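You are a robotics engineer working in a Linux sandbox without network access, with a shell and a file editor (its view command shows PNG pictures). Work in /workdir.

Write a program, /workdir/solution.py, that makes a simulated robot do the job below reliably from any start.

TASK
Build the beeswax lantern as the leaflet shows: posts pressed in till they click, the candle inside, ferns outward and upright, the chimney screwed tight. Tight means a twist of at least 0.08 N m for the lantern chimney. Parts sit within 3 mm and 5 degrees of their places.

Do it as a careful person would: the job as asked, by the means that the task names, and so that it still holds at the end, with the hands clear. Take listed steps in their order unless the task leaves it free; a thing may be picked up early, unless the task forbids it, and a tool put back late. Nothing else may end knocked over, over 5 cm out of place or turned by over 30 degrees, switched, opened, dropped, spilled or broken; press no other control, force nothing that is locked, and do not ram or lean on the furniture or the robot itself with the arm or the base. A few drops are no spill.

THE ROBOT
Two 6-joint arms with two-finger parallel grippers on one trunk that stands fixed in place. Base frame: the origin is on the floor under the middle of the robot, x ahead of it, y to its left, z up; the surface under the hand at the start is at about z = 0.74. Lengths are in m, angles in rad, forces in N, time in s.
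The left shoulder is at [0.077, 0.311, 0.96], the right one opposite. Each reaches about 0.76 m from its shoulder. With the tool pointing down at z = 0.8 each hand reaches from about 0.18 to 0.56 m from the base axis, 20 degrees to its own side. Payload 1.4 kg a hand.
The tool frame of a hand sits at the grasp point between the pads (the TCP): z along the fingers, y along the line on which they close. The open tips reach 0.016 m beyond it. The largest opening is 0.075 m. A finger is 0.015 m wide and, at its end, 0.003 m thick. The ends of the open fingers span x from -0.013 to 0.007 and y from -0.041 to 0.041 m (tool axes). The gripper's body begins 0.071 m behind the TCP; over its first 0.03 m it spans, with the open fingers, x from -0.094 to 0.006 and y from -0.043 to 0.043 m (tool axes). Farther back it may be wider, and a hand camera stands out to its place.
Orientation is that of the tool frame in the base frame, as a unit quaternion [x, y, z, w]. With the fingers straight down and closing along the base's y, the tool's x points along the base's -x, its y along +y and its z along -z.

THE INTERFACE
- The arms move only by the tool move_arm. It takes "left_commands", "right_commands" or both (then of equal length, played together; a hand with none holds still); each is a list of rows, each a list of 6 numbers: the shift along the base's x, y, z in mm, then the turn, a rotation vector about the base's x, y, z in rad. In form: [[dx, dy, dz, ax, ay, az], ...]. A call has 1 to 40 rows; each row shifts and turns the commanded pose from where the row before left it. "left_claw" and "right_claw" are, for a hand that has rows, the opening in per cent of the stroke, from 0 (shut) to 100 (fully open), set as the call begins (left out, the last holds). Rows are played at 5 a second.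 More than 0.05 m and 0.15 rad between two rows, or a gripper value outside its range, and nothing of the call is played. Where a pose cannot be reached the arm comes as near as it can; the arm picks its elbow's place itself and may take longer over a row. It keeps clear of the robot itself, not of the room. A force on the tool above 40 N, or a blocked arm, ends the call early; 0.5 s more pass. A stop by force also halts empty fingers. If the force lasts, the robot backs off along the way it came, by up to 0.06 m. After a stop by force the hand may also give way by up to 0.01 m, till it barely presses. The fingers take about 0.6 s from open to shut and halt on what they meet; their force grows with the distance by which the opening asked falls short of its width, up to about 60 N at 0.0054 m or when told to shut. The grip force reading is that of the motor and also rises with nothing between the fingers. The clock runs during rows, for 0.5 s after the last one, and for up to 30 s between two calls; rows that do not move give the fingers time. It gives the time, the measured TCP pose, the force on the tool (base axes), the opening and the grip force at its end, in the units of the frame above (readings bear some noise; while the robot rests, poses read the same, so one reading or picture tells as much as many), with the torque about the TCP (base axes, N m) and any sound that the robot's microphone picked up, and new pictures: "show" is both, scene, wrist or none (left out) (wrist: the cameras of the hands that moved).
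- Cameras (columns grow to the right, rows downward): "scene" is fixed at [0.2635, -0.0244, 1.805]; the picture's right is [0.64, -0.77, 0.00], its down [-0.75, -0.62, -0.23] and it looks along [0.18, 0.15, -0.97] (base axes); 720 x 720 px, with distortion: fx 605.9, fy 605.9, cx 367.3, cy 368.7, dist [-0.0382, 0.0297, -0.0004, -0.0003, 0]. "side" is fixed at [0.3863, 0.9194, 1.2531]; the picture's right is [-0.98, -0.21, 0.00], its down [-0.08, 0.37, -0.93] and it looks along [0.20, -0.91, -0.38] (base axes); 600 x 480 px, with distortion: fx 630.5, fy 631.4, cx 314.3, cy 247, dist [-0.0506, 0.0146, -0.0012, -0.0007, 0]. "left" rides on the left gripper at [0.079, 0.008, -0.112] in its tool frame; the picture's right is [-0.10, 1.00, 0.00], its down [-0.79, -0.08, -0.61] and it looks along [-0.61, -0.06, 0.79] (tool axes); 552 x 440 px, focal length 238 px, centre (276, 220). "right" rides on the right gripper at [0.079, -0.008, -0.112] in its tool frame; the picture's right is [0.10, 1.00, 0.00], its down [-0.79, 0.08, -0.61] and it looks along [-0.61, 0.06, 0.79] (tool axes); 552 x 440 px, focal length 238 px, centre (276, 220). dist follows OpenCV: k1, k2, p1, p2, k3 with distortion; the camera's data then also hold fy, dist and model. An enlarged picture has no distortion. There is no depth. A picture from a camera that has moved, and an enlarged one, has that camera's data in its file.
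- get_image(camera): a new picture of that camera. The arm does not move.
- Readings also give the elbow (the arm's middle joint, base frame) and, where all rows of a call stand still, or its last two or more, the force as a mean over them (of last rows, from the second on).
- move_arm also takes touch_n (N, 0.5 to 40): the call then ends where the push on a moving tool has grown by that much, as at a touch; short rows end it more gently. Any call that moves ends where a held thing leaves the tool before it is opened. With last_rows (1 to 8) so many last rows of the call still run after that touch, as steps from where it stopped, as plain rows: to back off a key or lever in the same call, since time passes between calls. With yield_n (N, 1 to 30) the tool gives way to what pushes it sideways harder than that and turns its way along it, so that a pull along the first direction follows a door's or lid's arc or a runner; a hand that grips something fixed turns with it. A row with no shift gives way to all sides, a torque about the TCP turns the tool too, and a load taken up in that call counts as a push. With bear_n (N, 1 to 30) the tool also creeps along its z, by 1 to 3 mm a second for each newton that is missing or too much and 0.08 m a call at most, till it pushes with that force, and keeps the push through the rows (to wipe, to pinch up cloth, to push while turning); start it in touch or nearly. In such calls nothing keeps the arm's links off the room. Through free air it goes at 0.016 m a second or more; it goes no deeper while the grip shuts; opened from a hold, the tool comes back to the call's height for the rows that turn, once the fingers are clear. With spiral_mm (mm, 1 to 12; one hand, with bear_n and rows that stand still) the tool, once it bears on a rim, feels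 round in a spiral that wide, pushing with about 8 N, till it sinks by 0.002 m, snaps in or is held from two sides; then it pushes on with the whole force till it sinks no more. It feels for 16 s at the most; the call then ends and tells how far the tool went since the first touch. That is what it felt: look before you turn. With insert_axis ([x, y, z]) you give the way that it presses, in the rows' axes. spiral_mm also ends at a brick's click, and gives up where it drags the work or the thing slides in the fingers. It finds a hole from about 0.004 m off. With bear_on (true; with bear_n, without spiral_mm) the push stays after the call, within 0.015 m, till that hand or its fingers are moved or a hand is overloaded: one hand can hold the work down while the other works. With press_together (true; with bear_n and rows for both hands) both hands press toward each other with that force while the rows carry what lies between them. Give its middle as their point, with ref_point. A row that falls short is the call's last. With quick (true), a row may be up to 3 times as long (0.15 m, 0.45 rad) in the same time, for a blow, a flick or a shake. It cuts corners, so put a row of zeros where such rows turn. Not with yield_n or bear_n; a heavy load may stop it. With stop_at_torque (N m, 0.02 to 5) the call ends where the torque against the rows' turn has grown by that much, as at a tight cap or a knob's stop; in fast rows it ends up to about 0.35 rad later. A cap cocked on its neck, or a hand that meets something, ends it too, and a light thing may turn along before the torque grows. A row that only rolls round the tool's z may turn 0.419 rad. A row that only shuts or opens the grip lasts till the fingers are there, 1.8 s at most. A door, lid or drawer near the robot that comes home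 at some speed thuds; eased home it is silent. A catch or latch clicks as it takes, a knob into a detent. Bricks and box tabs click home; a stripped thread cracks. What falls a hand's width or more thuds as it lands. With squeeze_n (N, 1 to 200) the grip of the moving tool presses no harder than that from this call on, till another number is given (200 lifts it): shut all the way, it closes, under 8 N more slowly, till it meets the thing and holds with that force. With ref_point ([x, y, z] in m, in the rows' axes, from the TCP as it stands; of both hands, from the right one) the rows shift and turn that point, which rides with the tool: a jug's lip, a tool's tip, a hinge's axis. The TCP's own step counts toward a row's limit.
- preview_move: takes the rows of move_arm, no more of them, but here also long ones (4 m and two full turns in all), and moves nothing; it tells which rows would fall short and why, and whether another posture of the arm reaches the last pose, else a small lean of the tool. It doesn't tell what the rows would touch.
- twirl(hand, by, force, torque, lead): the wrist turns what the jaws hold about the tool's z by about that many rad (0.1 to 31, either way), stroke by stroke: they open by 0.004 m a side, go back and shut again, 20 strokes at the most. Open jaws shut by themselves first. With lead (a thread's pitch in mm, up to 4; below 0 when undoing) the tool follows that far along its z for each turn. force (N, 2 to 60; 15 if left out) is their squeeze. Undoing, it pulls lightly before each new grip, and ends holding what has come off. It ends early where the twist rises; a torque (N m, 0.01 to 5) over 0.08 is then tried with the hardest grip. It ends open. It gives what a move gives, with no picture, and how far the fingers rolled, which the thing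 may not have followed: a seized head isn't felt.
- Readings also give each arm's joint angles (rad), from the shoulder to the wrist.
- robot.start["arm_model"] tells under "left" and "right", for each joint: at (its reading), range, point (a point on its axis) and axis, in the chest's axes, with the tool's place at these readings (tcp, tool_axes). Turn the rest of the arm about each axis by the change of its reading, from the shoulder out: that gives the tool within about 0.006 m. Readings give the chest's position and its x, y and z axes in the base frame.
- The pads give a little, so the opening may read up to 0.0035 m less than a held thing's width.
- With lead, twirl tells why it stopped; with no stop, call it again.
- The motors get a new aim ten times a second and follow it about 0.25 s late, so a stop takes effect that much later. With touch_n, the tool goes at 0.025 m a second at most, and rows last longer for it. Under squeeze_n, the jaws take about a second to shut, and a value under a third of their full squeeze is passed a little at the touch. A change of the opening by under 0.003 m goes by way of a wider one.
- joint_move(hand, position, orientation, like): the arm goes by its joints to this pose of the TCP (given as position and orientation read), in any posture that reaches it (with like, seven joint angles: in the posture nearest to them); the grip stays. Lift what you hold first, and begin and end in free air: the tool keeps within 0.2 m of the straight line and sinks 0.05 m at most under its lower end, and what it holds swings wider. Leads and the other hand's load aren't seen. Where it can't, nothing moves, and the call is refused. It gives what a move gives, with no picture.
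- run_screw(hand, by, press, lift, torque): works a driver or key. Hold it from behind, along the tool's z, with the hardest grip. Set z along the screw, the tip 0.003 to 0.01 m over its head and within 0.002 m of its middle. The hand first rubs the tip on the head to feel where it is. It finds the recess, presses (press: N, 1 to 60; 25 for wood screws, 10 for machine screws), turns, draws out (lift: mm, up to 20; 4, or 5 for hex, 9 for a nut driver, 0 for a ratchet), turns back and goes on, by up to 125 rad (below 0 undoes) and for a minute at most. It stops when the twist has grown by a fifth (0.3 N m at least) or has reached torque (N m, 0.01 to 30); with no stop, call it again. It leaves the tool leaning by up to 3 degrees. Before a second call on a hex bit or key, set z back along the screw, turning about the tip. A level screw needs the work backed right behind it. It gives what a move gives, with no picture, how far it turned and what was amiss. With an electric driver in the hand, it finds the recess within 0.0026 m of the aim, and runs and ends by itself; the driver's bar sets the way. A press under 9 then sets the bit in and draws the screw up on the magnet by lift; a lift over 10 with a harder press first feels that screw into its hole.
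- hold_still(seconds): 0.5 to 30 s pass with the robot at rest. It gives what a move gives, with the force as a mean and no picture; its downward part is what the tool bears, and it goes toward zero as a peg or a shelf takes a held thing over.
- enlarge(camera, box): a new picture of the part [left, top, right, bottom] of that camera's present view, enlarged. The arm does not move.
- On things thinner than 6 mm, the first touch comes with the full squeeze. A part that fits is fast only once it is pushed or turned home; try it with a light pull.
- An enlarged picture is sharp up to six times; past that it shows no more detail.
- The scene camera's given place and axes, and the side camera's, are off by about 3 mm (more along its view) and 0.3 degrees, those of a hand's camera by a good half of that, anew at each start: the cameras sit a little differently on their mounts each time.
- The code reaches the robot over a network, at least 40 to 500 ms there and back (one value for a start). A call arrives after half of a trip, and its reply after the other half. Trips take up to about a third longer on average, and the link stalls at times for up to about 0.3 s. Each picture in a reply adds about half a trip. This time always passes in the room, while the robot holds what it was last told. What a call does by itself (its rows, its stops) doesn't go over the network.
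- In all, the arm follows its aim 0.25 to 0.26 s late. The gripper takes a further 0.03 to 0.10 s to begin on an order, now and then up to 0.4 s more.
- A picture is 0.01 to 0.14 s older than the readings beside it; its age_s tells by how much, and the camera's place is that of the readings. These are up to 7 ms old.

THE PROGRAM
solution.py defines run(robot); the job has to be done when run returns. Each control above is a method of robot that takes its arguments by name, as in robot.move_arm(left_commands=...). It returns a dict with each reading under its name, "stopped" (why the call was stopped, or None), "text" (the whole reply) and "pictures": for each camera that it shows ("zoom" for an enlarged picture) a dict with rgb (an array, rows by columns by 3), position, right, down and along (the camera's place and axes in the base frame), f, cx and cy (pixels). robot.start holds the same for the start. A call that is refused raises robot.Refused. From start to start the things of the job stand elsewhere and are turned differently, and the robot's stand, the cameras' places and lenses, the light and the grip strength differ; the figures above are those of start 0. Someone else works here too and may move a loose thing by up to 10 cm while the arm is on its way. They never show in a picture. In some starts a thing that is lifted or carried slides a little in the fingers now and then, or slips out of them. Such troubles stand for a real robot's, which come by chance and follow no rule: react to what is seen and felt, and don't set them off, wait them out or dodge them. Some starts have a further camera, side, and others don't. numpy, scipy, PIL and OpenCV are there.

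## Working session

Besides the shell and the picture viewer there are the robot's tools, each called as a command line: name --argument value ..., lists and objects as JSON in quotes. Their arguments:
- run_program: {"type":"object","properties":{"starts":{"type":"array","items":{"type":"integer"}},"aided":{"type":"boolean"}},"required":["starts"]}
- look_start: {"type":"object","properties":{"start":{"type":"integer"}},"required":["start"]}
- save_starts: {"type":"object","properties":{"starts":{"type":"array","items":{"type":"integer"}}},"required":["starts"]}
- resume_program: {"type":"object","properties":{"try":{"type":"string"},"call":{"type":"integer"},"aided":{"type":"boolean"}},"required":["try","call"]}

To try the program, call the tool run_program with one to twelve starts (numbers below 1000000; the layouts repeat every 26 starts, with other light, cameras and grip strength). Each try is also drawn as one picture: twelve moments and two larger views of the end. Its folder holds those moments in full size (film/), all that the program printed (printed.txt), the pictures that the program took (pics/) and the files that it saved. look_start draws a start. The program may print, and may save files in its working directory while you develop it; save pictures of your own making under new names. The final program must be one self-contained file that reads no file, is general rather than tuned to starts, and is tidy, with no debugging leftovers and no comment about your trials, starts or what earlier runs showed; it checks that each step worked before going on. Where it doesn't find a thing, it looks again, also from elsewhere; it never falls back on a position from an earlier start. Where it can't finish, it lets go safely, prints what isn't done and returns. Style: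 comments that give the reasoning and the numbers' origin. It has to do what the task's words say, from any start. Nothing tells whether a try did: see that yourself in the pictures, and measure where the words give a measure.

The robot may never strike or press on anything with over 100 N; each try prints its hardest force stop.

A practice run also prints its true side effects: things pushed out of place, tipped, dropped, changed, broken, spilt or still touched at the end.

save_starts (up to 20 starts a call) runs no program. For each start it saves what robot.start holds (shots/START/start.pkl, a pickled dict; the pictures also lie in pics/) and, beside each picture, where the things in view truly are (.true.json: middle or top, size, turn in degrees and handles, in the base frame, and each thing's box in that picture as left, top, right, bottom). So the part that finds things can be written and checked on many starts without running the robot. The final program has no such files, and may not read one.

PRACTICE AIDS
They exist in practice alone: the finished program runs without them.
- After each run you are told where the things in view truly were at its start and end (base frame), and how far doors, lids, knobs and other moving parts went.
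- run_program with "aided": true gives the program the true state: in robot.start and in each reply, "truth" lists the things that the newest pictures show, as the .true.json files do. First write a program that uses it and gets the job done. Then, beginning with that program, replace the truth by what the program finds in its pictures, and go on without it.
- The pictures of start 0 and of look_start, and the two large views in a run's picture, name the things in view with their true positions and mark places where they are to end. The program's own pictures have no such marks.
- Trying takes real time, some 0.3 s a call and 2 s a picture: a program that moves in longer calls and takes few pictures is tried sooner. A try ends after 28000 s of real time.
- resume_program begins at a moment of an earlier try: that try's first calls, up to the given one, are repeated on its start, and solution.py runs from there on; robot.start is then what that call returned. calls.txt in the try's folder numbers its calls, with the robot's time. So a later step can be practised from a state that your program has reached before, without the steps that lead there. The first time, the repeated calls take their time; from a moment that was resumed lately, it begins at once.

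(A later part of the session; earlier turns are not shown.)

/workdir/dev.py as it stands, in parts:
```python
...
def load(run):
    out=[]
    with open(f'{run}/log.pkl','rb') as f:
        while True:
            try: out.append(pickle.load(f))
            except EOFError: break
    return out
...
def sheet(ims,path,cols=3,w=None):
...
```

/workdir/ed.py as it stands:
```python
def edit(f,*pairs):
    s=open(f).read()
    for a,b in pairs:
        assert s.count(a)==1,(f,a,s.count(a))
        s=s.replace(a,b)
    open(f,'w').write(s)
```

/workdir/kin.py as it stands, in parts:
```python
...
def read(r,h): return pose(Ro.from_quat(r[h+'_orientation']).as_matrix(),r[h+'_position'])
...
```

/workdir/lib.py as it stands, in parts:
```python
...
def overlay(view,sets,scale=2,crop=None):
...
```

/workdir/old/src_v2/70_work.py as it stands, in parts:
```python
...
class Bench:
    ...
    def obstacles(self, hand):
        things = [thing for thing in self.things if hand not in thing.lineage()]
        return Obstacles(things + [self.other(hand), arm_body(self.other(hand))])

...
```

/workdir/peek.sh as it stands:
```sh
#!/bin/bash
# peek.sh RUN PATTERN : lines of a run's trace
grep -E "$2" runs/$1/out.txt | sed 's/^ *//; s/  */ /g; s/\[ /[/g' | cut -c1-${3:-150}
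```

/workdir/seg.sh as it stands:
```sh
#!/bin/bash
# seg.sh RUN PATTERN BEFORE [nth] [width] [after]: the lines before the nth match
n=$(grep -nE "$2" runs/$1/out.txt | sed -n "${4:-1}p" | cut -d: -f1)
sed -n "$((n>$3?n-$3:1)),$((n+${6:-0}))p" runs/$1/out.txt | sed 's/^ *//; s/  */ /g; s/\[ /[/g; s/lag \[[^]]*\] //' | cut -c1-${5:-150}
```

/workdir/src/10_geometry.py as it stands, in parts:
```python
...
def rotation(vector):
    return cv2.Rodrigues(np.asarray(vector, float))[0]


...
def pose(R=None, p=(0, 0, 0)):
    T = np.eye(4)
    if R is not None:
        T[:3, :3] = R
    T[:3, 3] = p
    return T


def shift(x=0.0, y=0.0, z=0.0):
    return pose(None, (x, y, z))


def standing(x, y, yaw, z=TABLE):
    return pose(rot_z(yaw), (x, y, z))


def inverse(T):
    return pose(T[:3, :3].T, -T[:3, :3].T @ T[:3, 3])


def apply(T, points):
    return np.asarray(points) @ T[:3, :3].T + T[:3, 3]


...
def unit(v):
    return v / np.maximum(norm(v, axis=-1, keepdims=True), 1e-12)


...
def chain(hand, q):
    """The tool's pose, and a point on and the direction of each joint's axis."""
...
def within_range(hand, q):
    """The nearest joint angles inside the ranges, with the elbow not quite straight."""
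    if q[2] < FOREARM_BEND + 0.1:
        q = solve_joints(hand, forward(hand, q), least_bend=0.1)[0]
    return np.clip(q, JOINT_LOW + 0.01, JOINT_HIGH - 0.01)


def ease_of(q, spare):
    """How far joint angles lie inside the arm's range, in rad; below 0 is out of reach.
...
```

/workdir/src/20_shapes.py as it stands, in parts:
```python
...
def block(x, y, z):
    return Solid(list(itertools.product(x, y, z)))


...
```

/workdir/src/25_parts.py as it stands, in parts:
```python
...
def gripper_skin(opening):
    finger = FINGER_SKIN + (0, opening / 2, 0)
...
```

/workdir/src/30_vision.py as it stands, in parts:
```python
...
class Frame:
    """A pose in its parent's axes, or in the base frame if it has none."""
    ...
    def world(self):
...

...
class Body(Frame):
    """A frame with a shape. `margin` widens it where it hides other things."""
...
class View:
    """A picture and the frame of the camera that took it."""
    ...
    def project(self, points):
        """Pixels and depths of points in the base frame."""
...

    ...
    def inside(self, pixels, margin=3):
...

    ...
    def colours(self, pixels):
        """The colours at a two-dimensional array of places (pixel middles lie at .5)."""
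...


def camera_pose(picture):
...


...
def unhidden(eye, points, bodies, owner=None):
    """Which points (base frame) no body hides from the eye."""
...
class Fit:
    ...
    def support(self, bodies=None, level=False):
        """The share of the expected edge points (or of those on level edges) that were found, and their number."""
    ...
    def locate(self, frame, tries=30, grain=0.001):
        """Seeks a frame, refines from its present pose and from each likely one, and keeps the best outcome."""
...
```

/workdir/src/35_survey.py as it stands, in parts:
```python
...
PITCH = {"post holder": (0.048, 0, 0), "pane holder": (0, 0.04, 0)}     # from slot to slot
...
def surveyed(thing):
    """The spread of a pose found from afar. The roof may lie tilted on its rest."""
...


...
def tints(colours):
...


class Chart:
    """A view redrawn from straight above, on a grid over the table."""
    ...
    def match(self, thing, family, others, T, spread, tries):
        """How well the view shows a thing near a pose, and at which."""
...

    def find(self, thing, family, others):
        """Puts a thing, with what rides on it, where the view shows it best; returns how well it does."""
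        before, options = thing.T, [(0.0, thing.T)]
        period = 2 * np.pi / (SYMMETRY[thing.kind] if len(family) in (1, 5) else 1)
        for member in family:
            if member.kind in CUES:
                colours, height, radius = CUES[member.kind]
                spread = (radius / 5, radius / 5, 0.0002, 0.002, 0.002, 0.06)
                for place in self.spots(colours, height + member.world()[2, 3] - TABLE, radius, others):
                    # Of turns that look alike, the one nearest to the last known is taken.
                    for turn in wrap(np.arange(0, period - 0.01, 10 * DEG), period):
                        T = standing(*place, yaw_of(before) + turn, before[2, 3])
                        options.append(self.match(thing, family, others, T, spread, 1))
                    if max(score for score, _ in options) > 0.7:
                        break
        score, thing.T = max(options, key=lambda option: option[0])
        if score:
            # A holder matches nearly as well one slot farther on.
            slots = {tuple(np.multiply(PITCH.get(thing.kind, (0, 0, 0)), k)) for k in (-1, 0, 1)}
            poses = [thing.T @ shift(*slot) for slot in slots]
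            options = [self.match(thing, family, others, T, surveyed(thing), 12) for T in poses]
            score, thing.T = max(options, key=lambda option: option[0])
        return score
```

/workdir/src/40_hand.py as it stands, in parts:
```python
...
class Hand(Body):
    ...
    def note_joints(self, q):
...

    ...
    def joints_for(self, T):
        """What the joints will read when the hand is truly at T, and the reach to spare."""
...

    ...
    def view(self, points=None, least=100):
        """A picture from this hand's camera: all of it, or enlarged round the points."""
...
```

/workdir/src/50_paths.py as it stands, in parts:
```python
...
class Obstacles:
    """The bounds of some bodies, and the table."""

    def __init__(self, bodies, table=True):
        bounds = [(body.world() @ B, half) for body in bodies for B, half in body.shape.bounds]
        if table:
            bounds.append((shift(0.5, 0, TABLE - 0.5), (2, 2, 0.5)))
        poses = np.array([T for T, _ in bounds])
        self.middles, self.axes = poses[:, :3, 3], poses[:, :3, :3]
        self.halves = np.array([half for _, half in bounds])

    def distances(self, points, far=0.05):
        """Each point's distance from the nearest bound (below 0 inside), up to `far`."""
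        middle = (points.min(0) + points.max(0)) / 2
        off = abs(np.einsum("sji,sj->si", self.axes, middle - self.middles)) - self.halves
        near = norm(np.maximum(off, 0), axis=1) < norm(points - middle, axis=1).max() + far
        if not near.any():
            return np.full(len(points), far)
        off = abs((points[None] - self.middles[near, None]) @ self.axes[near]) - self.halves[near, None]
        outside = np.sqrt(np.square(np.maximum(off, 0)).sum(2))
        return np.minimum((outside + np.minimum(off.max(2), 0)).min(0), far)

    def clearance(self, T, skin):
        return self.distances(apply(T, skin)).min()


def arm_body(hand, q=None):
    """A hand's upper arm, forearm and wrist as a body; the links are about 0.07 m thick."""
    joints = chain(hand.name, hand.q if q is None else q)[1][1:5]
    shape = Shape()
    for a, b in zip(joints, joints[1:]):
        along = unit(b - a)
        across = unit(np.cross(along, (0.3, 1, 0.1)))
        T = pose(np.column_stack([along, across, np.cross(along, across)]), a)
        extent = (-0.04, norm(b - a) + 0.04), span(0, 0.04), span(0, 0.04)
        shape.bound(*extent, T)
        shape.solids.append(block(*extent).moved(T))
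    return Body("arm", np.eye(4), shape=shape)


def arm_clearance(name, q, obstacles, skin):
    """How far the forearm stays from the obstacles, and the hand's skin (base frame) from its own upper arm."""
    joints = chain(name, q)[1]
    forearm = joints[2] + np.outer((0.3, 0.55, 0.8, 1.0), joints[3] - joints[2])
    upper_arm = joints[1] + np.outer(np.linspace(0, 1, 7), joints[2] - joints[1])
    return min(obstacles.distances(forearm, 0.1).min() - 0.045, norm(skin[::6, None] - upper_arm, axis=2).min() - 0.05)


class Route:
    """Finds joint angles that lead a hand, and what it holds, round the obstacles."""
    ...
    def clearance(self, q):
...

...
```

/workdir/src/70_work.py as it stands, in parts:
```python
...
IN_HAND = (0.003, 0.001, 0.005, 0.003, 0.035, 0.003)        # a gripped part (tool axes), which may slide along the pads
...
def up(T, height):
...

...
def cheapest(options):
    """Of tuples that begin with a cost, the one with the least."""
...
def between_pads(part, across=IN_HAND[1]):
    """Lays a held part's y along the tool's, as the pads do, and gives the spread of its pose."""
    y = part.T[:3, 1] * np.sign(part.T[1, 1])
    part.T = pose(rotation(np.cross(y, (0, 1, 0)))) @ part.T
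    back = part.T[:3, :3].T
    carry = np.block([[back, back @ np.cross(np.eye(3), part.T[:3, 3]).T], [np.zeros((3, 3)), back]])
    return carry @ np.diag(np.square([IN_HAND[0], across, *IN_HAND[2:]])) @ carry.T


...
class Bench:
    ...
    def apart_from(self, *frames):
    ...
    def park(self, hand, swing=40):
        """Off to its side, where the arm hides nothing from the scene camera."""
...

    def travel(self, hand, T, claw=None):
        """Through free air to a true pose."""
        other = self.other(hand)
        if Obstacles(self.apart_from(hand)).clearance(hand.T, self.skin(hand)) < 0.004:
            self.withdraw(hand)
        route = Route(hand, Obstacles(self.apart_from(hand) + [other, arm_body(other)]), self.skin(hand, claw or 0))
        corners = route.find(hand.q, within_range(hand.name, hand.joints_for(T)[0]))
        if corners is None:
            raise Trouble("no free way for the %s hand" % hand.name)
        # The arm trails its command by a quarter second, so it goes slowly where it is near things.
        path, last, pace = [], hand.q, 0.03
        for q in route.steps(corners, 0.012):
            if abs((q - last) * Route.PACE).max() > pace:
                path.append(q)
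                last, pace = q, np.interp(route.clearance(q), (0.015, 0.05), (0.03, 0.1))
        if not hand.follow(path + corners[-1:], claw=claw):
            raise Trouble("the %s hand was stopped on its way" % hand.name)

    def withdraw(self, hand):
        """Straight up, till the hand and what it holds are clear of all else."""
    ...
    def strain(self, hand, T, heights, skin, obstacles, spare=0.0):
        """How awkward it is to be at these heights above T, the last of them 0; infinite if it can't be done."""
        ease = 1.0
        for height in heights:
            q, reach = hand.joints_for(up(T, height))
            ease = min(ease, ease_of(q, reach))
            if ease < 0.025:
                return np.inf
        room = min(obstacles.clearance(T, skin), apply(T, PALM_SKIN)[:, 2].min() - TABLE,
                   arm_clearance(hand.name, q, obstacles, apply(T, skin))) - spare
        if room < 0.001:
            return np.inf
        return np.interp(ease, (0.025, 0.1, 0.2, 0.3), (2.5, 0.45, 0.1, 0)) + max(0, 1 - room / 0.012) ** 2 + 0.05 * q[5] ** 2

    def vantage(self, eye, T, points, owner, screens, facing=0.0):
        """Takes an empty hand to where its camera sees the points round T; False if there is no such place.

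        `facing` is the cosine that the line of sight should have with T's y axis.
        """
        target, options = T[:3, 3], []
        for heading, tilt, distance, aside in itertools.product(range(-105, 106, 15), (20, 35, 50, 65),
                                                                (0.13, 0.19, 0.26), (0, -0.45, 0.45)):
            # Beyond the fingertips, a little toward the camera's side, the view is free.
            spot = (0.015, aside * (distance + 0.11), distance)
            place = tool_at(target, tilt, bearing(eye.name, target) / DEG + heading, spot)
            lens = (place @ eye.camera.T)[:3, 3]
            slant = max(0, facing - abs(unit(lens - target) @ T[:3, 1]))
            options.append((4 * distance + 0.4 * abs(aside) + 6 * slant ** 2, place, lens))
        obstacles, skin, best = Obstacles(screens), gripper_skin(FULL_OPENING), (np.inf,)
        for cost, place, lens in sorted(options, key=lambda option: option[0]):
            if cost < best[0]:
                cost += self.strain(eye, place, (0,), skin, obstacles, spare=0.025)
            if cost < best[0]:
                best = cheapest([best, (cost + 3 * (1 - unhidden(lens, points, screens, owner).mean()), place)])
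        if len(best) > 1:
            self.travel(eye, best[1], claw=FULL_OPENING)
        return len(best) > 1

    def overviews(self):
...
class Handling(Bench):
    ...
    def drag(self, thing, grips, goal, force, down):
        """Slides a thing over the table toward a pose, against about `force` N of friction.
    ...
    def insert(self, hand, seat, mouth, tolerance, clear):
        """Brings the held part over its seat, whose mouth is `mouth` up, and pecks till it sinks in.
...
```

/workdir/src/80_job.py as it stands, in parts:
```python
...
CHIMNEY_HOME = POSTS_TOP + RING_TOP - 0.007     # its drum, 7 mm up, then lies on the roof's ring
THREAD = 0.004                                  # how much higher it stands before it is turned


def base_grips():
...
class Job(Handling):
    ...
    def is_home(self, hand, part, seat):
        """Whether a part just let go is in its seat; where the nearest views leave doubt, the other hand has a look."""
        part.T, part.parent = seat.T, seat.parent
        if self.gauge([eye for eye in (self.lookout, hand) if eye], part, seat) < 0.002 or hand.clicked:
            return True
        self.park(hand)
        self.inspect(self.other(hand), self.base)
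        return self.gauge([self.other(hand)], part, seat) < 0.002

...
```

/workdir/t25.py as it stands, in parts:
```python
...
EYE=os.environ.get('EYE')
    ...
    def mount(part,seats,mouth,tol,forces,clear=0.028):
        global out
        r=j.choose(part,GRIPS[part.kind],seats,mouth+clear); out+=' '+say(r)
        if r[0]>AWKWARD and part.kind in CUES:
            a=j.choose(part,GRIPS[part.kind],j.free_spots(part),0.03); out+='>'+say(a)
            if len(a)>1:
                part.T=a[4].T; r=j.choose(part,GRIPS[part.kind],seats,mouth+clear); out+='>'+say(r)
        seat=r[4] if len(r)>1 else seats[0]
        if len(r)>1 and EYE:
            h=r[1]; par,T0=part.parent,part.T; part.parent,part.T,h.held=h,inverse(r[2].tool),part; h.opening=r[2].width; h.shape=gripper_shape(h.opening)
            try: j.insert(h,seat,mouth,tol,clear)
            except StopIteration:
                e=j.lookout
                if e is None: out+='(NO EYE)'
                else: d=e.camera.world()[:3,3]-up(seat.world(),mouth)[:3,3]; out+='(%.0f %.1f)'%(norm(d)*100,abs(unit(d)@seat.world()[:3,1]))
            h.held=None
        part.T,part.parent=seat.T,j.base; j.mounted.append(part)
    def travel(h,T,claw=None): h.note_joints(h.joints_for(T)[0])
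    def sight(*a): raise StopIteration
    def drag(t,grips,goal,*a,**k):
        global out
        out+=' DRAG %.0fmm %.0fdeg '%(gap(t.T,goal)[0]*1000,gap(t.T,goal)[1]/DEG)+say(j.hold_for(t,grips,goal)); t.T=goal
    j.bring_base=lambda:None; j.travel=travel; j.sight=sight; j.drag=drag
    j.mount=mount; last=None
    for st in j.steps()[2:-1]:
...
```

```bash
cd /workdir; for r in 212 228; do ./seg.sh 034_start$r "pane can't be" 42 1 170 24 | grep -E "^> (mount_pane|bring_rack|slide|fetch|drag|take)|^fit.*holder|TROUBLE|MATCH pane" | cut -c1-230; echo; done; ./seg.sh 034_start233 "post is not where" 12 1 230 16 | cut -c1-230
```

```text
> mount_pane() #544
> bring_rack() #544
> slide_rack([496 -264 740]) #544
> drag(pane holder,.,[496 -264 740]) #544
fit 160 locate pane holder 0.90/155 pane 0.92/102 | hand [-0.1, 0.1, -0.1, -0.5, 0.2, 0.1] pane holder [-1.2, -0.7, -0.0, -0.1, -0.1, 1.8] pane [0.7, 0.4, 0.2, -4.0, 1.4,
fit 161 locate pane holder 0.85/155 pane 0.83/68 | hand [-0.3, -0.2, -0.4, -0.0, 0.9, 0.5] pane holder [-0.7, 0.5, -0.1, 0.4, -0.9, 3.1] pane [0.1, 0.1, 0.2, 3.8, 0.2, -0
fit 162 locate pane holder 0.89/132 pane 0.81/78 | pane holder [-0.3, 0.5, 0.1, -0.3, -0.0, 15.9] pane [-0.1, -0.2, 0.1, -57.5, -0.3, -0.1]
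> fetch(pane,.,.,0.138) #569
!! TROUBLE the pane can't be brought to its place
!! TROUBLE the pane can't be brought to its place
!! TROUBLE the pane can't be brought to its place
MATCH pane holder 0.77 [499 -264 740] -61
> mount_pane() #572
> bring_rack() #572
> slide_rack([461 -262 740]) #572
> drag(pane holder,.,[461 -262 740]) #572
fit 163 locate pane holder 0.91/155 pane 0.81/103 | hand [0.0, -0.0, -0.4, -0.4, -0.8, 0.0] pane holder [0.3, 0.3, -0.0, -0.0, 0.3, -1.0] pane [-0.1, -0.1, 0.1, -3.4, 0.7

> mount_pane() #449
> bring_rack() #449
> slide_rack([467 -213 740]) #449
> drag(pane holder,.,[467 -213 740]) #449
fit 123 locate pane holder 0.88/157 pane 0.62/106 | hand [-0.5, -0.1, 0.5, 1.8, -1.8, 0.1] pane holder [-0.7, 0.1, 0.1, 1.8, 1.4, -0.8] pane [-0.1, 0.2, 0.2, -4.5, 1.0, 0
fit 124 locate pane holder 0.76/157 pane 0.73/68 | hand [-0.1, 0.0, -0.2, 1.0, 0.4, 0.2] pane holder [-0.2, 0.1, -0.1, 1.7, -0.6, 1.5] pane [-0.1, 0.1, 0.1, 1.4, 0.0, 1.4
fit 125 locate pane holder 0.90/153 pane 0.66/92 | hand [-0.0, -0.0, 0.3, 1.0, -0.0, -0.0] pane holder [0.2, -1.5, 0.2, 1.1, 0.1, -2.1] pane [0.2, -0.2, 0.1, -57.5, -0.3,
> fetch(pane,.,.,0.138) #468
!! TROUBLE the pane can't be brought to its place
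!! TROUBLE the pane can't be brought to its place
!! TROUBLE the pane can't be brought to its place
MATCH pane holder 0.73 [466 -213 740] -72
> mount_pane() #470
> bring_rack() #470
> slide_rack([447 -254 740]) #470
> drag(pane holder,.,[447 -254 740]) #470
fit 126 locate pane holder 0.89/153 pane 0.64/106 | pane holder [0.5, -0.0, 0.0, -0.1, 0.1, -1.3] pane [0.0, -0.1, 0.0, 0.1, 0.2, -0.6]

> reach_for(left,post,grip(tilt 13)) #166
> travel(right,[252 -461 1020]) #166
#167 r [250.2 -460.6 1019.6] F [0.5 0.6 -1.2] w 0.0752 0.0 
> travel(left,[394 109 939]) #167
#168 l claw 0.032 [393. 109.4 937.3] F [1.5 -1.9 0.3] w 0.0324 0.0 
> look(left,post) #168
fit 64 locate post holder 0.60/117 post 0.07/196 | hand [0.0, -0.6, -0.2, 0.8, 0.1, -0.6] post holder [-1.3, 0.1, -0.1, 0.1, -0.2, -4.4] post [0.0, 0.3, 0.0, 0.4, 3.0, 0.3]
fit 65 locate post holder 0.60/118 post 0.10/168 | hand [0.0, -2.0, -0.2, 3.4, 0.1, -0.9] post holder [-4.2, 0.1, -0.1, 0.2, -0.6, -4.6] post [-0.1, 1.0, -0.0, -5.9, -0.8, -2.8]
fit 66 locate post holder 0.60/117 post 0.07/196 | hand [0.0, -0.6, -0.2, 0.8, 0.1, -0.6] post holder [-1.3, 0.1, -0.1, 0.1, -0.2, -4.4] post [0.0, 0.3, 0.0, 0.4, 3.0, 0.3]
fit 67 locate post holder 0.60/118 post 0.10/168 | hand [0.0, -2.0, -0.2, 3.4, 0.1, -0.9] post holder [-4.2, 0.1, -0.1, 0.2, -0.6, -4.6] post [-0.1, 1.0, -0.0, -5.9, -0.8, -2.8]
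fit 68 locate post holder 0.63/119 post 0.10/168 | hand [-0.0, -0.1, -0.2, 1.5, 0.1, -0.3] post holder [-14.2, 0.3, -0.1, 0.2, 2.1, -3.9] post [0.1, -0.1, -0.0, 29.4, 0.9, -0.9]
fit 69 locate post holder 0.62/119 post 0.14/170 | hand [-0.0, -0.1, -0.1, 0.4, 0.0, -0.1] post holder [-14.3, 0.2, -0.0, 0.0, 0.5, -5.3] post [0.1, -0.2, 0.0, 5.2, 1.3, -0.4]
!! TROUBLE the post is not where it was
!! TROUBLE the post is not where it was
!! TROUBLE the post is not where it was
!! TROUBLE the post is not where it was
!! TROUBLE the post is not where it was
!! TROUBLE the post is not where it was
> withdraw(left) #170
> withdraw(right) #170
> survey() #170
> travel(left,[252 461 1020]) #170
#171 l [252.4 460.6 1020. ] F [1.7 0.7 1.2] w 0.0324 0.1 
MATCH base 0.89 [313 -45 741] -90
MATCH roof 0.86 [760 186 750] -133
MATCH candle 0.7 [389 -249 740] -90
MATCH chimney 0.58 [237 134 740] -90
MATCH pane holder 0.89 [545 -263 740] -126
MATCH post holder 0.34 [414 193 740] -96
```

```bash
cd /workdir; ./peek.sh 034_start233 "post holder|CHECKPOINT [0-6] " 200 | sed 's/| hand \[[^]]*\]//' | cut -c1-130 | head -40
```

```text
FIND post holder 0.56 [414 180 740] -96
CHECKPOINT 1 14 03:32:11
CHECKPOINT 2 35 03:33:01
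fit 6 locate post holder 0.54/94 post 0.74/680  post holder [0.7, -1.1, 0.0, -0.1, 0.2, -20.6] post [-0.2, 0.1, 0.2, -2.4, 1.2, 4.
fit 7 locate post holder 0.54/94 post 0.74/680  post holder [0.7, -1.1, 0.0, -0.1, 0.2, -20.6] post [-0.2, 0.1, 0.2, -2.5, 1.1, 5.
fit 8 locate post holder 0.57/97 post 0.77/730  post holder [-0.1, 0.3, -0.0, 0.3, 0.5, -0.9] post [-0.2, 0.2, 0.1, -4.4, 0.8, 9.6
fit 9 locate post holder 0.57/97 post 0.76/730  post holder [-0.1, 0.3, -0.0, 0.3, 0.5, -0.9] post [-0.2, 0.2, 0.1, -4.4, 0.8, 9.5
CHECKPOINT 3 75 03:35:17
fit 21 locate post holder 0.63/101 post 0.75/587  post holder [-0.2, 0.2, 0.1, -0.3, 0.4, 17.9] post [-1.0, 0.0, 0.2, 0.7, 1.0, 6.
fit 22 locate post holder 0.63/101 post 0.75/587  post holder [-0.2, 0.2, 0.1, -0.4, 0.4, 17.9] post [-0.9, -0.0, 0.2, 0.9, 1.0, 6
fit 23 locate post holder 0.61/105 post 0.74/593  post holder [0.1, 0.0, -0.2, -0.4, 0.2, -1.2] post [-0.0, 0.0, 0.1, 0.9, -0.5, 9
fit 24 locate post holder 0.61/105 post 0.74/593  post holder [0.1, 0.0, -0.1, -0.4, 0.2, -1.2] post [-0.0, 0.0, 0.1, 1.0, -0.6, 9
CHECKPOINT 4 128 03:37:41
fit 41 locate post holder 0.59/108 post 0.51/460  post holder [-0.2, -0.3, 0.2, -1.2, -0.3, -0.7] post [-0.5, 0.1, 0.2, 2.5, -2.8,
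fit 42 locate post holder 0.58/108 post 0.51/460  post holder [-0.2, -0.3, 0.2, -1.2, -0.3, -0.7] post [-0.5, 0.1, 0.2, 2.5, -2.8,
fit 43 locate post holder 0.59/108 post 0.51/460  post holder [-0.2, -0.3, 0.2, -1.2, -0.3, -0.7] post [-0.5, 0.1, 0.2, 2.5, -2.8,
fit 44 locate post holder 0.58/108 post 0.51/460  post holder [-0.2, -0.3, 0.2, -1.2, -0.3, -0.7] post [-0.5, 0.1, 0.2, 2.5, -2.8,
fit 45 locate post holder 0.59/108 post 0.51/460  post holder [-0.4, -0.5, 0.3, -1.3, -0.2, -0.7] post [-0.5, 0.1, 0.1, 2.7, -2.9,
fit 46 locate post holder 0.58/108 post 0.51/460  post holder [-0.4, -0.5, 0.3, -1.3, -0.3, -0.7] post [-0.5, 0.1, 0.1, 2.7, -2.9,
fit 47 locate post holder 0.59/108 post 0.50/465  post holder [0.1, 0.2, -0.2, -0.5, -0.1, 0.0] post [0.0, -0.0, 0.0, 1.6, -0.1, 1
fit 48 locate post holder 0.59/108 post 0.51/463  post [-0.0, -0.0, 0.0, 1.2, 1.3, 15.1] post [-0.0, -0.3, -0.1, 20.3, 0.4, 0.5]
fit 49 locate post holder 0.59/108 post 0.50/465  post holder [0.1, 0.2, -0.2, -0.5, -0.1, 0.0] post [0.0, -0.0, 0.0, 1.6, -0.1, 1
fit 50 locate post holder 0.59/108 post 0.51/463  post [-0.0, -0.0, 0.0, 1.2, 1.3, 15.1] post [-0.0, -0.3, -0.1, 20.3, 0.4, 0.5]
fit 51 locate post holder 0.59/109 post 0.50/465  post holder [0.2, 0.3, -0.2, -0.5, -0.2, 0.2] post [-0.0, 0.0, 0.0, 1.7, -0.1, 1
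fit 52 locate post holder 0.61/108 post 0.50/463  post [-0.0, 0.0, 0.1, 1.2, 1.3, 15.1] post [-0.0, -0.3, -0.1, 19.9, 0.4, 0.4]
CHECKPOINT 5 166 03:40:05
fit 64 locate post holder 0.60/117 post 0.07/196  post holder [-1.3, 0.1, -0.1, 0.1, -0.2, -4.4] post [0.0, 0.3, 0.0, 0.4, 3.0, 0.
fit 65 locate post holder 0.60/118 post 0.10/168  post holder [-4.2, 0.1, -0.1, 0.2, -0.6, -4.6] post [-0.1, 1.0, -0.0, -5.9, -0.8
fit 66 locate post holder 0.60/117 post 0.07/196  post holder [-1.3, 0.1, -0.1, 0.1, -0.2, -4.4] post [0.0, 0.3, 0.0, 0.4, 3.0, 0.
fit 67 locate post holder 0.60/118 post 0.10/168  post holder [-4.2, 0.1, -0.1, 0.2, -0.6, -4.6] post [-0.1, 1.0, -0.0, -5.9, -0.8
fit 68 locate post holder 0.63/119 post 0.10/168  post holder [-14.2, 0.3, -0.1, 0.2, 2.1, -3.9] post [0.1, -0.1, -0.0, 29.4, 0.9,
fit 69 locate post holder 0.62/119 post 0.14/170  post holder [-14.3, 0.2, -0.0, 0.0, 0.5, -5.3] post [0.1, -0.2, 0.0, 5.2, 1.3, -
MATCH post holder 0.34 [414 193 740] -96
FIND post holder 0.53 [417 226 740] 84
fit 70 locate post holder 0.93/122 post 0.86/200  post holder [-0.2, -0.2, 0.1, 0.5, -0.8, -11.4] post [-0.9, 0.3, 0.2, -6.9, 11.6
fit 71 locate post holder 0.90/122 post 0.84/256  post holder [-0.0, -0.0, 0.0, 0.5, -1.6, 1.4] post [-0.1, 0.3, 0.3, -3.2, -6.2, 
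CHECKPOINT 6 213 03:43:32
```

```bash
cd /workdir; ls runs/034_start233/pics | head -8; grep -h "FIND.*holder" runs/034_*/out.txt | awk '{printf "%s%s ",substr($2,1,2),$4}'; echo; grep -ho "locate post holder [0-9.]*" runs/034_*/out.txt | awk '{printf "%s ",$4}' | tr ' ' '\n' | sort | awk '{c[substr($1,1,3)]++} END{for(k in c) print k,c[k]}' | sort | tr '\n' ';'; python3 - <<'E'
from aid import *
import glob
f=sorted(glob.glob('runs/034_start233/pics/*scene.png'))[1]
p=pic(f); v=View(p,Frame(camera_pose(p))); c=Chart(v)
h=Body('post holder',standing(.414,.18,-96*DEG)); fam=[h]+[Body('post',shift(.048*k,0,.008),h) for k in(-1.5,-.5,.5,1.5)]; ims=[]
for y in (.18,.228):
    h.T=standing(.414+(y-.18)*.1,y,-96*DEG); fit=Fit([v],fam,[],{h:surveyed(h)}).locate(h,12,.002); print(y,fit.support(),fit.support([h]),[round(fit.support([b])[0],2) for b in fam[1:]],h.T[:2,3])
    u=v.project(h.T[:3,3])[0]*5; o=overlay(v,fit,5); ims.append(o[int(u[1]-330):int(u[1]+330),int(u[0]-330):int(u[0]+330)])
sheet(ims,'v/f.jpg',2)
E
```

```text
000_left.json
000_left.png
000_right.json
000_right.png
000_scene.json
000_scene.png
000_side.json
000_side.png
pa0.75 po0.62 pa0.83 po0.84 pa0.85 po0.63 pa0.76 po0.78 pa0.78 po0.64 pa0.91 po0.85 pa0.83 po0.73 pa0.77 po0.89 pa0.9 po0.84 pa0.79 po0.75 pa0.91 po0.67 pa0.89 po0.56 po0.53 
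0.5 15;0.6 11;0.7 2;0.8 18;0.9 62;1.0 2;0.18 (np.float64(0.5634639904795704), np.float64(542.5)) (np.float64(0.4552832038061959), np.float64(87.5)) [np.float64(0.72), np.float64(0.66), np.float64(0.66), np.float64(0.13)] [0.414  0.1798]
0.228 (np.float64(0.6720157397612361), np.float64(589.5)) (np.float64(0.6494826341079454), np.float64(88.5)) [np.float64(0.66), np.float64(0.71), np.float64(0.67), np.float64(0.67)] [0.4192 0.2276]
```

View /workdir/v/f.jpg

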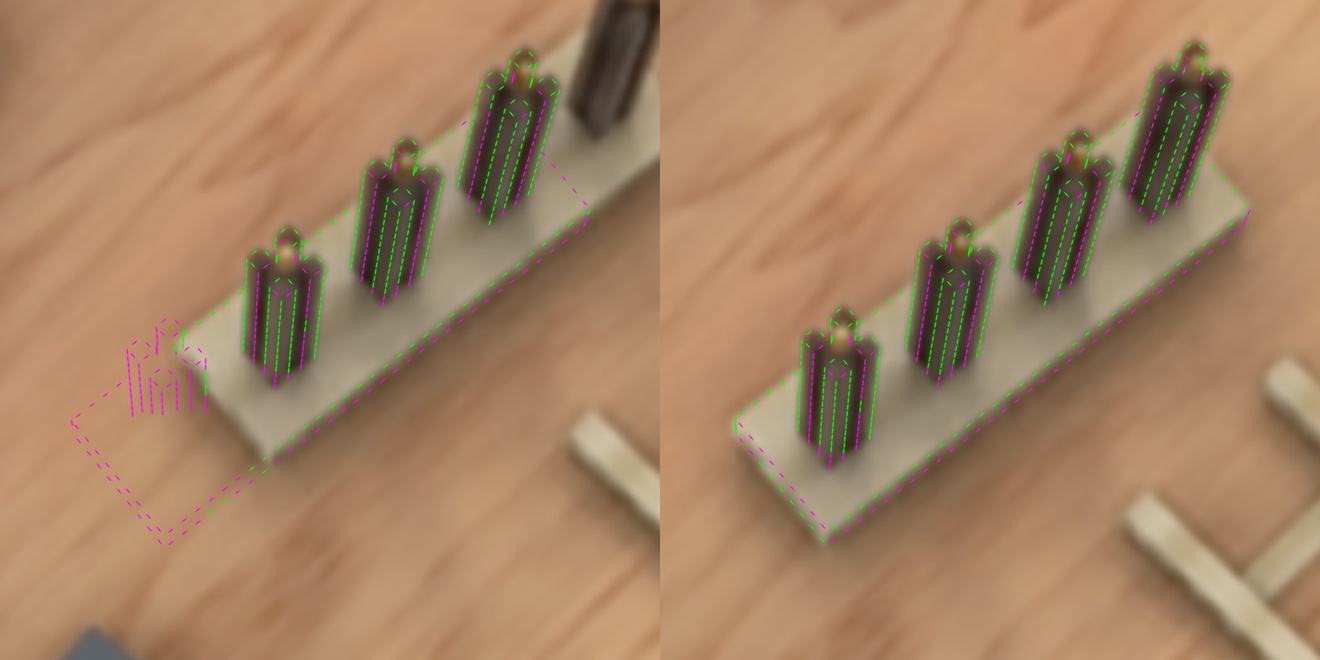

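```bash
cd /workdir; for r in 212 227; do ./seg.sh 034_start$r "base slipped" 9 1 120 6 | grep -v "^fit"; echo; done; for r in runs/034_*; do echo -n "${r: -3} drags:"; grep -c "> drag(base" $r/out.txt | tr '\n' ' '; grep -E "^ *fit [0-9]+ locate (post|pane|roof|candle|chimney) [0-9./]+ \| " $r/out.txt | sed 's/[][,]//g' | awk '{d=sqrt($8*$8+$9*$9+$10*$10); if($7==$4 && (d>4 || $12>60 || $12<-60)) printf "%s:%s(%.0f,%.0f) ",$2,$4,d,$12}'; echo; done
```

```text
steer False 6 [0.6 -1. 0.5 13.5 3.6 -3.8]
#27 l [541.9 8.9 769.5] F [-0.1 0. 0.9] w 0.0611 0.0 
#28 l [542.2 9.1 769.4] F [1.1 -1.5 3. ] w 0.0611 0.1 
> pinch(left,base,grip(tilt 10)) #28
#29 l claw 0.000 [545.2 7.8 771.4] F [4.1 -2.1 2.4] w 0.0508 49.6 
#30 l [481.7 -1.2 770.5] F [9.9 0.5 4. ] w 0.0498 45.3 
#31 l [431.8 -8.9 770.3] F [9.7 0.6 3.9] w 0.05 44.3 
#32 l [383.5 -17.2 769.5] F [10.7 0.7 3.6] w 0.05 45.0 
#33 l [332.1 -28.2 769.4] F [9.1 0.5 3.1] w 0.05 44.6 
!! TROUBLE the base slipped out of the fingers
!! TROUBLE the base slipped out of the fingers
> withdraw(left) #35
#36 l [256.4 -45.1 807.1] F [-0.2 -0.2 -1.1] w 0.0 26.4 
> withdraw(right) #36
> survey() #36
> travel(left,[252 461 1020]) #36

> look(right,base) #15
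#18 r [516.8 -118.8 794.1] F [1.7 1.4 0.3] w 0.0609 0.0 
> look(right,base) #18
#21 r [516.3 -119.3 778.2] F [-1. -0.6 0.5] w 0.0609 0.0 
#22 r [515.4 -119.7 776.8] F [0.6 0.9 0.5] w 0.0609 0.0 
> pinch(right,base,grip(tilt 10)) #22
#23 r claw 0.000 [514.7 -118.7 777.2] F [-2.9 -1.4 0.4] w 0.0475 55.9 
!! TROUBLE the base slipped out of the fingers
!! TROUBLE the base slipped out of the fingers
> withdraw(left) #25
> withdraw(right) #25
#26 r [463.7 -113. 812.1] F [-0.7 -0.4 -0.5] w 0.0 42.9 
> survey() #26
> travel(right,[252 -461 1020]) #26

208 drags:1 130:pane(4,16) 131:pane(6,-18) 135:pane(7,18) 
209 drags:1 78:pane(8,16) 79:pane(8,-21) 83:pane(5,14) 84:pane(5,-16) 122:pane(5,-21) 123:pane(5,21) 
212 drags:2 99:pane(5,-8) 
214 drags:1 77:candle(4,23) 82:candle(6,36) 83:candle(6,-30) 164:pane(4,-26) 165:pane(4,27) 176:roof(4,-2) 189:chimney(2,-60) 
218 drags:1 55:post(4,6) 107:pane(5,-25) 111:pane(5,28) 112:pane(5,-26) 122:pane(4,-10) 123:pane(5,10) 
219 drags:1 98:pane(4,-6) 142:pane(4,32) 
221 drags:1 101:pane(9,14) 177:pane(6,28) 231:chimney(10,35) 232:chimney(10,-32) 
224 drags:1 
227 drags:2 
228 drags:2 101:pane(6,-22) 102:pane(7,24) 106:pane(8,-59) 107:pane(6,53) 114:pane(6,25) 115:pane(7,-26) 119:pane(7,27) 120:pane(7,-28) 133:pane(5,6) 149:roof(6,-2) 153:roof(8,51) 154:roof(9,15) 157:roof(9,53) 158:roof(15,26) 161:roof(10,56) 165:roof(9,61) 166:roof(7,26) 
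230 drags:1 119:candle(4,22) 120:candle(4,-42) 151:pane(5,-11) 155:pane(5,11) 156:pane(5,-12) 
233 drags:1 18:post(4,-27) 100:pane(3,66) 101:pane(15,67) 105:pane(5,-4) 130:pane(7,-9) 167:roof(5,-1) 
```

```bash
cd /workdir; python3 - <<'E'
from ed import edit
edit('src/50_paths.py',
('''    """The bounds of some bodies, and the table."""

    def __init__(self, bodies, table=True):
        bounds = [(body.world() @ B, half) for body in bodies for B, half in body.shape.bounds]
        if table:
            bounds.append((shift(0.5, 0, TABLE - 0.5), (2, 2, 0.5)))
        poses = np.array([T for T, _ in bounds])
        self.middles, self.axes = poses[:, :3, 3], poses[:, :3, :3]
        self.halves = np.array([half for _, half in bounds])
''','''    """The bounds of some bodies, and the table. Those of an arm count as nearer by `berth`."""

    def __init__(self, bodies, table=True, berth=0.0):
        bounds = [(body.world() @ B, half, berth * (body.kind in ("hand", "arm"))) for body in bodies for B, half in body.shape.bounds]
        if table:
            bounds.append((shift(0.5, 0, TABLE - 0.5), (2, 2, 0.5), 0.0))
        poses, self.halves, self.berths = (np.array(column) for column in zip(*bounds))
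        self.middles, self.axes = poses[:, :3, 3], poses[:, :3, :3]
'''),
('''        near = norm(np.maximum(off, 0), axis=1) < norm''','''        near = norm(np.maximum(off, 0), axis=1) - self.berths < norm'''),
('''        outside = np.sqrt(np.square(np.maximum(off, 0)).sum(2))
''','''        outside = np.sqrt(np.square(np.maximum(off, 0)).sum(2)) - self.berths[near, None]
'''),
('''def arm_body(hand, q=None):
    """A hand's upper arm, forearm and wrist as a body; the links are about 0.07 m thick."""
    joints = chain(hand.name, hand.q if q is None else q)[1][1:5]
''','''def arm_line(name, q):
    """The arm's middle line: shoulder, elbow, the crook from which the forearm runs straight, and both wrist joints."""
    _, points, axes = chain(name, q)
    crook = points[3] - 0.21 * rotation(axes[2] * FOREARM_BEND) @ unit(points[3] - points[2])
    return np.insert(points[1:5], 2, crook, 0)


def arm_body(hand, q=None):
    """A hand's upper arm, forearm and wrist as a body; the links are about 0.07 m thick."""
    joints = arm_line(hand.name, hand.q if q is None else q)
'''),
('''    joints = chain(name, q)[1]
    forearm = joints[2] + np.outer((0.3, 0.55, 0.8, 1.0), joints[3] - joints[2])
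    upper_arm = joints[1] + np.outer(np.linspace(0, 1, 7), joints[2] - joints[1])
''','''    top, elbow, crook, wrist, _ = arm_line(name, q)
    forearm, upper_arm = np.vstack([elbow, np.linspace(crook, wrist, 5)]), np.linspace(top, elbow, 7)
'''))
edit('src/70_work.py',
('''    """Lays a held part's y along the tool's, as the pads do, and gives the spread of its pose."""
    y = part.T[:3, 1] * np.sign(part.T[1, 1])
    part.T = pose(rotation(np.cross(y, (0, 1, 0)))) @ part.T
    back = part.T[:3, :3].T
    carry = np.block([[back, back @ np.cross(np.eye(3), part.T[:3, 3]).T], [np.zeros((3, 3)), back]])
    return carry @ np.diag(np.square([IN_HAND[0], across, *IN_HAND[2:]])) @ carry.T
''','''    """The spread of a held part's pose. The pads lay its y along the tool's; only the thin roof can droop between them."""
    spread = np.array([IN_HAND[0], across, *IN_HAND[2:]])
    if part.kind == "roof":
        spread[3:] = IN_HAND[4]
    else:
        y = part.T[:3, 1] * np.sign(part.T[1, 1])
        part.T = pose(rotation(np.cross(y, (0, 1, 0)))) @ part.T
    back = part.T[:3, :3].T
    carry = np.block([[back, back @ np.cross(np.eye(3), part.T[:3, 3]).T], [np.zeros((3, 3)), back]])
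    return carry @ np.diag(spread ** 2) @ carry.T
'''),
('''    def travel(self, hand, T, claw=None):
        """Through free air to a true pose."""
        other = self.other(hand)
        if Obstacles(self.apart_from(hand)).clearance(hand.T, self.skin(hand)) < 0.004:
            self.withdraw(hand)
        route = Route(hand, Obstacles(self.apart_from(hand) + [other, arm_body(other)]), self.skin(hand, claw or 0))
        corners = route.find(hand.q, within_range(hand.name, hand.joints_for(T)[0]))
        if corners is None:
''','''    def travel(self, hand, T, claw=None):
        """Through free air to a true pose."""
        if Obstacles(self.apart_from(hand)).clearance(hand.T, self.skin(hand)) < 0.004:
            self.withdraw(hand)
        other, skin, ends = self.other(hand), self.skin(hand, claw or 0), (hand.q, within_range(hand.name, hand.joints_for(T)[0]))
        # The robot halts an arm well short of the other, so that one gets as wide a berth as the way's ends allow.
        arm = [other, arm_body(other)]
        berth = min(map(Route(hand, Obstacles(arm, table=False), skin).clearance, ends)) - 0.015
        route = Route(hand, Obstacles(self.apart_from(hand) + arm, berth=max(berth, 0)), skin)
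        corners = route.find(*ends)
        if corners is None:
'''),
('''        ease = 1.0
        for height in heights:
            q, reach = hand.joints_for(up(T, height))
            ease = min(ease, ease_of(q, reach))
            if ease < 0.025:
                return np.inf
        room = min(obstacles.clearance(T, skin), apply(T, PALM_SKIN)[:, 2].min() - TABLE,
                   arm_clearance(hand.name, q, obstacles, apply(T, skin))) - spare
        if room < 0.001:
            return np.inf
''','''        ease, room = 1.0, apply(T, PALM_SKIN)[:, 2].min() - TABLE - spare
        for height in heights:
            q, reach = hand.joints_for(up(T, height))
            ease = min(ease, ease_of(q, reach))
            if ease < 0.025:
                return np.inf
        for height in reversed(heights):
            points = apply(up(T, height), skin)
            room = min(room, min(obstacles.distances(points).min(), arm_clearance(hand.name, q, obstacles, points)) - spare)
            if room < 0.001:
                return np.inf
'''),
('''        obstacles, skin, best = Obstacles(screens), gripper_skin(FULL_OPENING), (np.inf,)
        for cost, place, lens in sorted(options, key=lambda option: option[0]):
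            if cost < best[0]:
                cost += self.strain(eye, place, (0,), skin, obstacles, spare=0.025)
            if cost < best[0]:
                best = cheapest([best, (cost + 3 * (1 - unhidden(lens, points, screens, owner).mean()), place)])
        if len(best) > 1:
            self.travel(eye, best[1], claw=FULL_OPENING)
        return len(best) > 1
''','''        obstacles, skin = Obstacles(screens, berth=0.01), gripper_skin(FULL_OPENING)
        options.sort(key=lambda option: option[0])
        for _ in range(4):
            best = (np.inf,)
            for cost, place, lens in options:
                if cost < best[0]:
                    cost += self.strain(eye, place, (0,), skin, obstacles, spare=0.025)
                if cost < best[0]:
                    best = cheapest([best, (cost + 3 * (1 - unhidden(lens, points, screens, owner).mean()), place)])
            if len(best) == 1:
                break
            try:
                self.travel(eye, best[1], claw=FULL_OPENING)
                return True
            except Trouble:
                options = [option for option in options if gap(option[1], best[1])[0] > 0.08]
        self.park(eye)
        return False
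'''))
edit('src/35_survey.py',
('''            # A holder matches nearly as well one slot farther on.
            slots = {tuple(np.multiply(PITCH.get(thing.kind, (0, 0, 0)), k)) for k in (-1, 0, 1)}''',
'''            # A holder matches nearly as well some slots farther on.
            slots = {tuple(np.multiply(PITCH.get(thing.kind, (0, 0, 0)), k)) for k in range(-3, 4)}'''))
edit('src/80_job.py',
('''part, seat) < 0.002 or hand.clicked:''','''part, seat) < SEATED or hand.clicked:'''),
('''part, seat) < 0.002
''','''part, seat) < SEATED
'''),
('''THREAD = 0.004                                  # how much higher it stands before it is turned
''','''THREAD = 0.004                                  # how much higher it stands before it is turned
SEATED = 0.0028                                 # the task allows 3 mm
'''))
E
python3 - <<'E'
s=open('/workdir/t25.py').read()
s=s.replace("    def travel(h,T,claw=None): h.note_joints(h.joints_for(T)[0])","""    def travel(h,T,claw=None):
        global out
        if EYE and not h.held and h.T[2,3]>0:
            try: Job.travel(j,h,T,claw)
            except Trouble: out+='(X)'; raise
        h.note_joints(h.joints_for(T)[0])
    for h in j.hands: h.follow=lambda *a,**k:True""")
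s=s.replace("            try: j.insert(h,seat","            j.park(j.other(h)) \n            try: j.insert(h,seat")
open('/workdir/t25.py','w').write(s)
E
(EYE=1 OMP_NUM_THREADS=1 python3 t25.py 10 13 25 > v/a.txt 2>&1 & EYE=1 OMP_NUM_THREADS=1 python3 t25.py 19 20 4 > v/b.txt 2>&1; wait); cat v/a.txt v/b.txt
```

```text
10 site 0.30 -0.05 | drag 0.2l0/0.1l0/0.1l0 |po 0.3l22(34 0.8) 0.0l13(34 0.6) 0.0l13(38 0.7) 0.0l13(34 0.7) |ca 1.9l26(28 0.8) |pa 0.2r10(25 1.0) 0.3r10(31 0.6) 0.4r20(27 0.9) DRAG 60mm 0deg 0.2r0 0.7r10(25 1.0) |_r DRAG 60mm 0deg 0.2r0 |ro 1.0l25(25 0.9) |ch 1.0r40(25 1.0) 66s
13 site 0.32 -0.06 | drag 0.2l0/0.2l0/0.1l0 |po 0.4l22(34 0.8) 0.0l13(34 0.6) 0.0l13(34 0.8) 0.0l13(34 0.7) |ca inf>7.1l65>0.0l18(31 0.8) |pa 0.3r10(25 1.0) 0.3r10(31 0.7) DRAG 100mm 0deg 0.3r0 0.4r20(25 1.0) 0.5r20(31 0.9) |_r DRAG 100mm 0deg 0.3r0 |ro 0.4l35(28 0.4) |ch 0.2l10(33 1.0) 86s
25 site 0.30 -0.05 | drag 0.2r10/0.3r10/0.3r10 |po 0.3l22(34 0.8) 0.0l13(34 0.6) 0.0l13(38 0.7) 0.0l13(34 0.7) |ca 0.0r18(31 0.7) |pa 0.3r20(25 1.0) 0.1r10(31 0.6) DRAG 89mm 18deg 0.1r0 0.4r10(25 1.0) 0.7r10(31 0.8) |_r DRAG 89mm 18deg 0.1r0 |ro DRAG 45mm 0deg 3.1l54 0.6l45(28 0.4) |ch 0.2l10(31 0.9) 165s
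19 site 0.30 -0.05 | drag 0.2r10/0.1r10/0.1r10 |po 0.3l22(34 0.8) 0.0l13(34 0.6) 0.0l13(28 0.6) 0.0l13(34 0.7) |ca inf>4.7r42>0.0r18(31 0.7) |pa 0.2r10(25 1.0) 0.7r10(31 0.6) 0.6r20(27 0.9) DRAG 89mm 0deg 0.2r0 0.7r10(25 1.0) |_r DRAG 89mm 0deg 0.2r0 |ro 0.0l15(25 0.9) |ch 4.6l47>4.7l47>0.2l10(31 0.9) 91s
20 site 0.37 -0.08 ['candle']| aside 0.3r18 drag 0.5l18/0.5l18/0.5l18 |po 1.0l42(25 0.9) 0.3l22(27 0.9) 0.2l13(34 0.6) 0.0l13(31 1.0) |ca 0.0r18(28 0.8) |pa 0.3r10(27 0.9) 0.5r20(25 1.0) 0.4r20(31 1.0) 0.7r20(25 1.0) |_r |ro 0.4l35(31 0.9) |ch 7.1l59>8.2l59>0.4l20(25 1.0) 53s
 4 site 0.30 -0.05 | drag 0.6l18/0.6l18/0.6l18 |po 0.3l22(34 0.8) 0.0l13(34 0.6) 0.0l13(38 0.7) 0.0l13(34 0.7) |ca 0.0r18(31 0.7) |pa 0.3r20(27 0.9) 0.2r10(25 1.0) 1.4r0(28 0.7) DRAG 89mm 0deg 0.2r0 0.8r10(25 1.0) |_r DRAG 89mm 0deg 0.2r0 |ro 0.2l25(28 0.6) |ch 0.2l10(31 0.9) 64s
```

```bash
cd /workdir; python3 - <<'E'
import glob,re
for run in sorted(glob.glob('runs/034_*')+glob.glob('runs/030_*')):
    out=[]; prev=''
    for l in open(run+'/out.txt'):
        if re.match(r' *> ',l): prev=l.strip()
        m=re.match(r' *fit (\d+) locate (.*)\|(.*)',l)
        if m and 'hand' in m.group(3):
            for k,v in re.findall(r'(base|post holder|pane holder|roof|candle|chimney) (\[[^]]*\])',m.group(3)):
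                v=eval(v)
                if (v[0]**2+v[1]**2)**.5>8: out.append('%s:%s(%.0f,%.0f)'%(m.group(1),k,v[0],v[1]))
    print(run[5:],' '.join(out[:10]))
E
cat runs/034_start208/calls.txt | head -5; ls runs/034_start208 | grep -v "^fit\|^state"
```

```text
030_start160 
030_start162 199:roof(20,14) 200:roof(20,14) 204:roof(24,19) 205:roof(24,19) 209:roof(19,19) 210:roof(19,19) 214:roof(18,17) 215:roof(18,17) 219:roof(20,19) 220:roof(20,19)
030_start163 
030_start176 
034_start208 
034_start209 
034_start212 
034_start214 171:roof(12,-6)
034_start218 
034_start219 
034_start221 
034_start224 
034_start227 
034_start228 
034_start230 
034_start233 68:post holder(-14,0) 69:post holder(-14,0)
1 0.9 s joint_move
2 1.7 s joint_move
3 6.6 s move_arm
4 6.7 s get_image
5 43.1 s move_arm
calls.txt
film
film.png
log.pkl
out.txt
pics
printed.txt
solution.py
```

```bash
cd /workdir; cat > t36.py <<'E'
from aid import *
import glob,re
# fern share on the faces seen in earlier fits
def share(view,pane,screens):
    T=pane.world(); eye=view.frame.world()[:3,3]; side=np.sign(apply(inverse(T),eye)[1])
    grid=apply(T,[(x,side*PANE_THICK/2,z) for x in np.linspace(-.025,.025,25) for z in np.linspace(.02,.095,30)])
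    px=view.project(grid)[0]; seen=view.inside(px)&unhidden(eye,grid,screens,pane)
    slant=abs(unit(eye-grid.mean(0))@T[:3,1])
    if seen.mean()<.25 or slant<.25: return
    red=tints(view.colours(px[None]))[0,seen,0]
    return side,seen.mean(),slant,(red<np.percentile(red,80)-.15).mean()
res={1:[],-1:[]}
for run in sorted(glob.glob('runs/034_*')):
    ns=[int(m.group(1)) for l in open(run+'/out.txt') for m in [re.match(r' *fit (\d+) (refine|locate) .*pane 0',l)] if m]
    for n in ns[::3]:
        f=pickle.load(open('%s/fit%03d.pkl'%(run,n),'rb'))
        for v in f.views:
            for b in f.screens:
                if b.kind=='pane':
                    r=share(v,b,f.screens)
                    if r: res[r[0]].append((r[3],r[1],r[2],v.f,n,int(run[-3:])))
for s in res:
    a=np.array(sorted(res[s])); print(s,len(a),np.percentile(a[:,0],[0,1,5,25,50,75,95,99,100])); print((a[:6] if s<0 else a[-6:]).round(2))
E
python3 t36.py
```

```text
1 577 [0.     0.     0.     0.     0.     0.     0.0024 0.0126 0.068 ]
[[  0.01   0.97   0.38 238.   171.   221.  ]
 [  0.01   0.97   0.38 238.   174.   221.  ]
 [  0.03   1.     0.72 490.2  174.   208.  ]
 [  0.04   1.     0.56 583.9  138.   228.  ]
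 [  0.05   1.     0.72 495.7  154.   219.  ]
 [  0.07   1.     0.7  493.9  141.   228.  ]]
-1 552 [0.     0.     0.     0.0546 0.1107 0.2061 0.4567 0.4924 0.5336]
[[  0.     0.27   0.82 238.   221.   221.  ]
 [  0.     0.27   0.82 238.   216.   221.  ]
 [  0.     0.27   0.82 238.   211.   221.  ]
 [  0.     0.31   0.82 238.   233.   221.  ]
 [  0.     0.31   0.82 238.   228.   221.  ]
 [  0.     0.33   0.61 238.    84.   209.  ]]
```

```bash
cd /workdir; cat >> t36.py <<'E'
a=np.array(res[-1])
for lo,hi in ((.25,.4),(.4,.5),(.5,.7),(.7,1.01)):
    b=a[(a[:,1]>=lo)&(a[:,1]<hi)]; print(lo,len(b),np.sort(b[:,0])[:8].round(3), b[b[:,0].argsort()[:2]].round(2).tolist())
E
python3 t36.py | tail -4
```

```text
0.25 70 [0. 0. 0. 0. 0. 0. 0. 0.] [[0.0, 0.33, 0.61, 238.0, 84.0, 209.0], [0.0, 0.39, 0.59, 238.0, 99.0, 209.0]]
0.4 83 [0. 0. 0. 0. 0. 0. 0. 0.] [[0.0, 0.49, 0.55, 238.0, 84.0, 209.0], [0.0, 0.42, 0.59, 238.0, 93.0, 209.0]]
0.5 67 [0. 0. 0. 0. 0. 0. 0. 0.] [[0.0, 0.53, 0.37, 238.0, 138.0, 208.0], [0.0, 0.61, 0.36, 238.0, 132.0, 208.0]]
0.7 332 [0. 0. 0. 0. 0. 0. 0. 0.] [[0.0, 0.73, 0.28, 238.0, 133.0, 230.0], [0.0, 0.89, 0.34, 238.0, 138.0, 230.0]]
```

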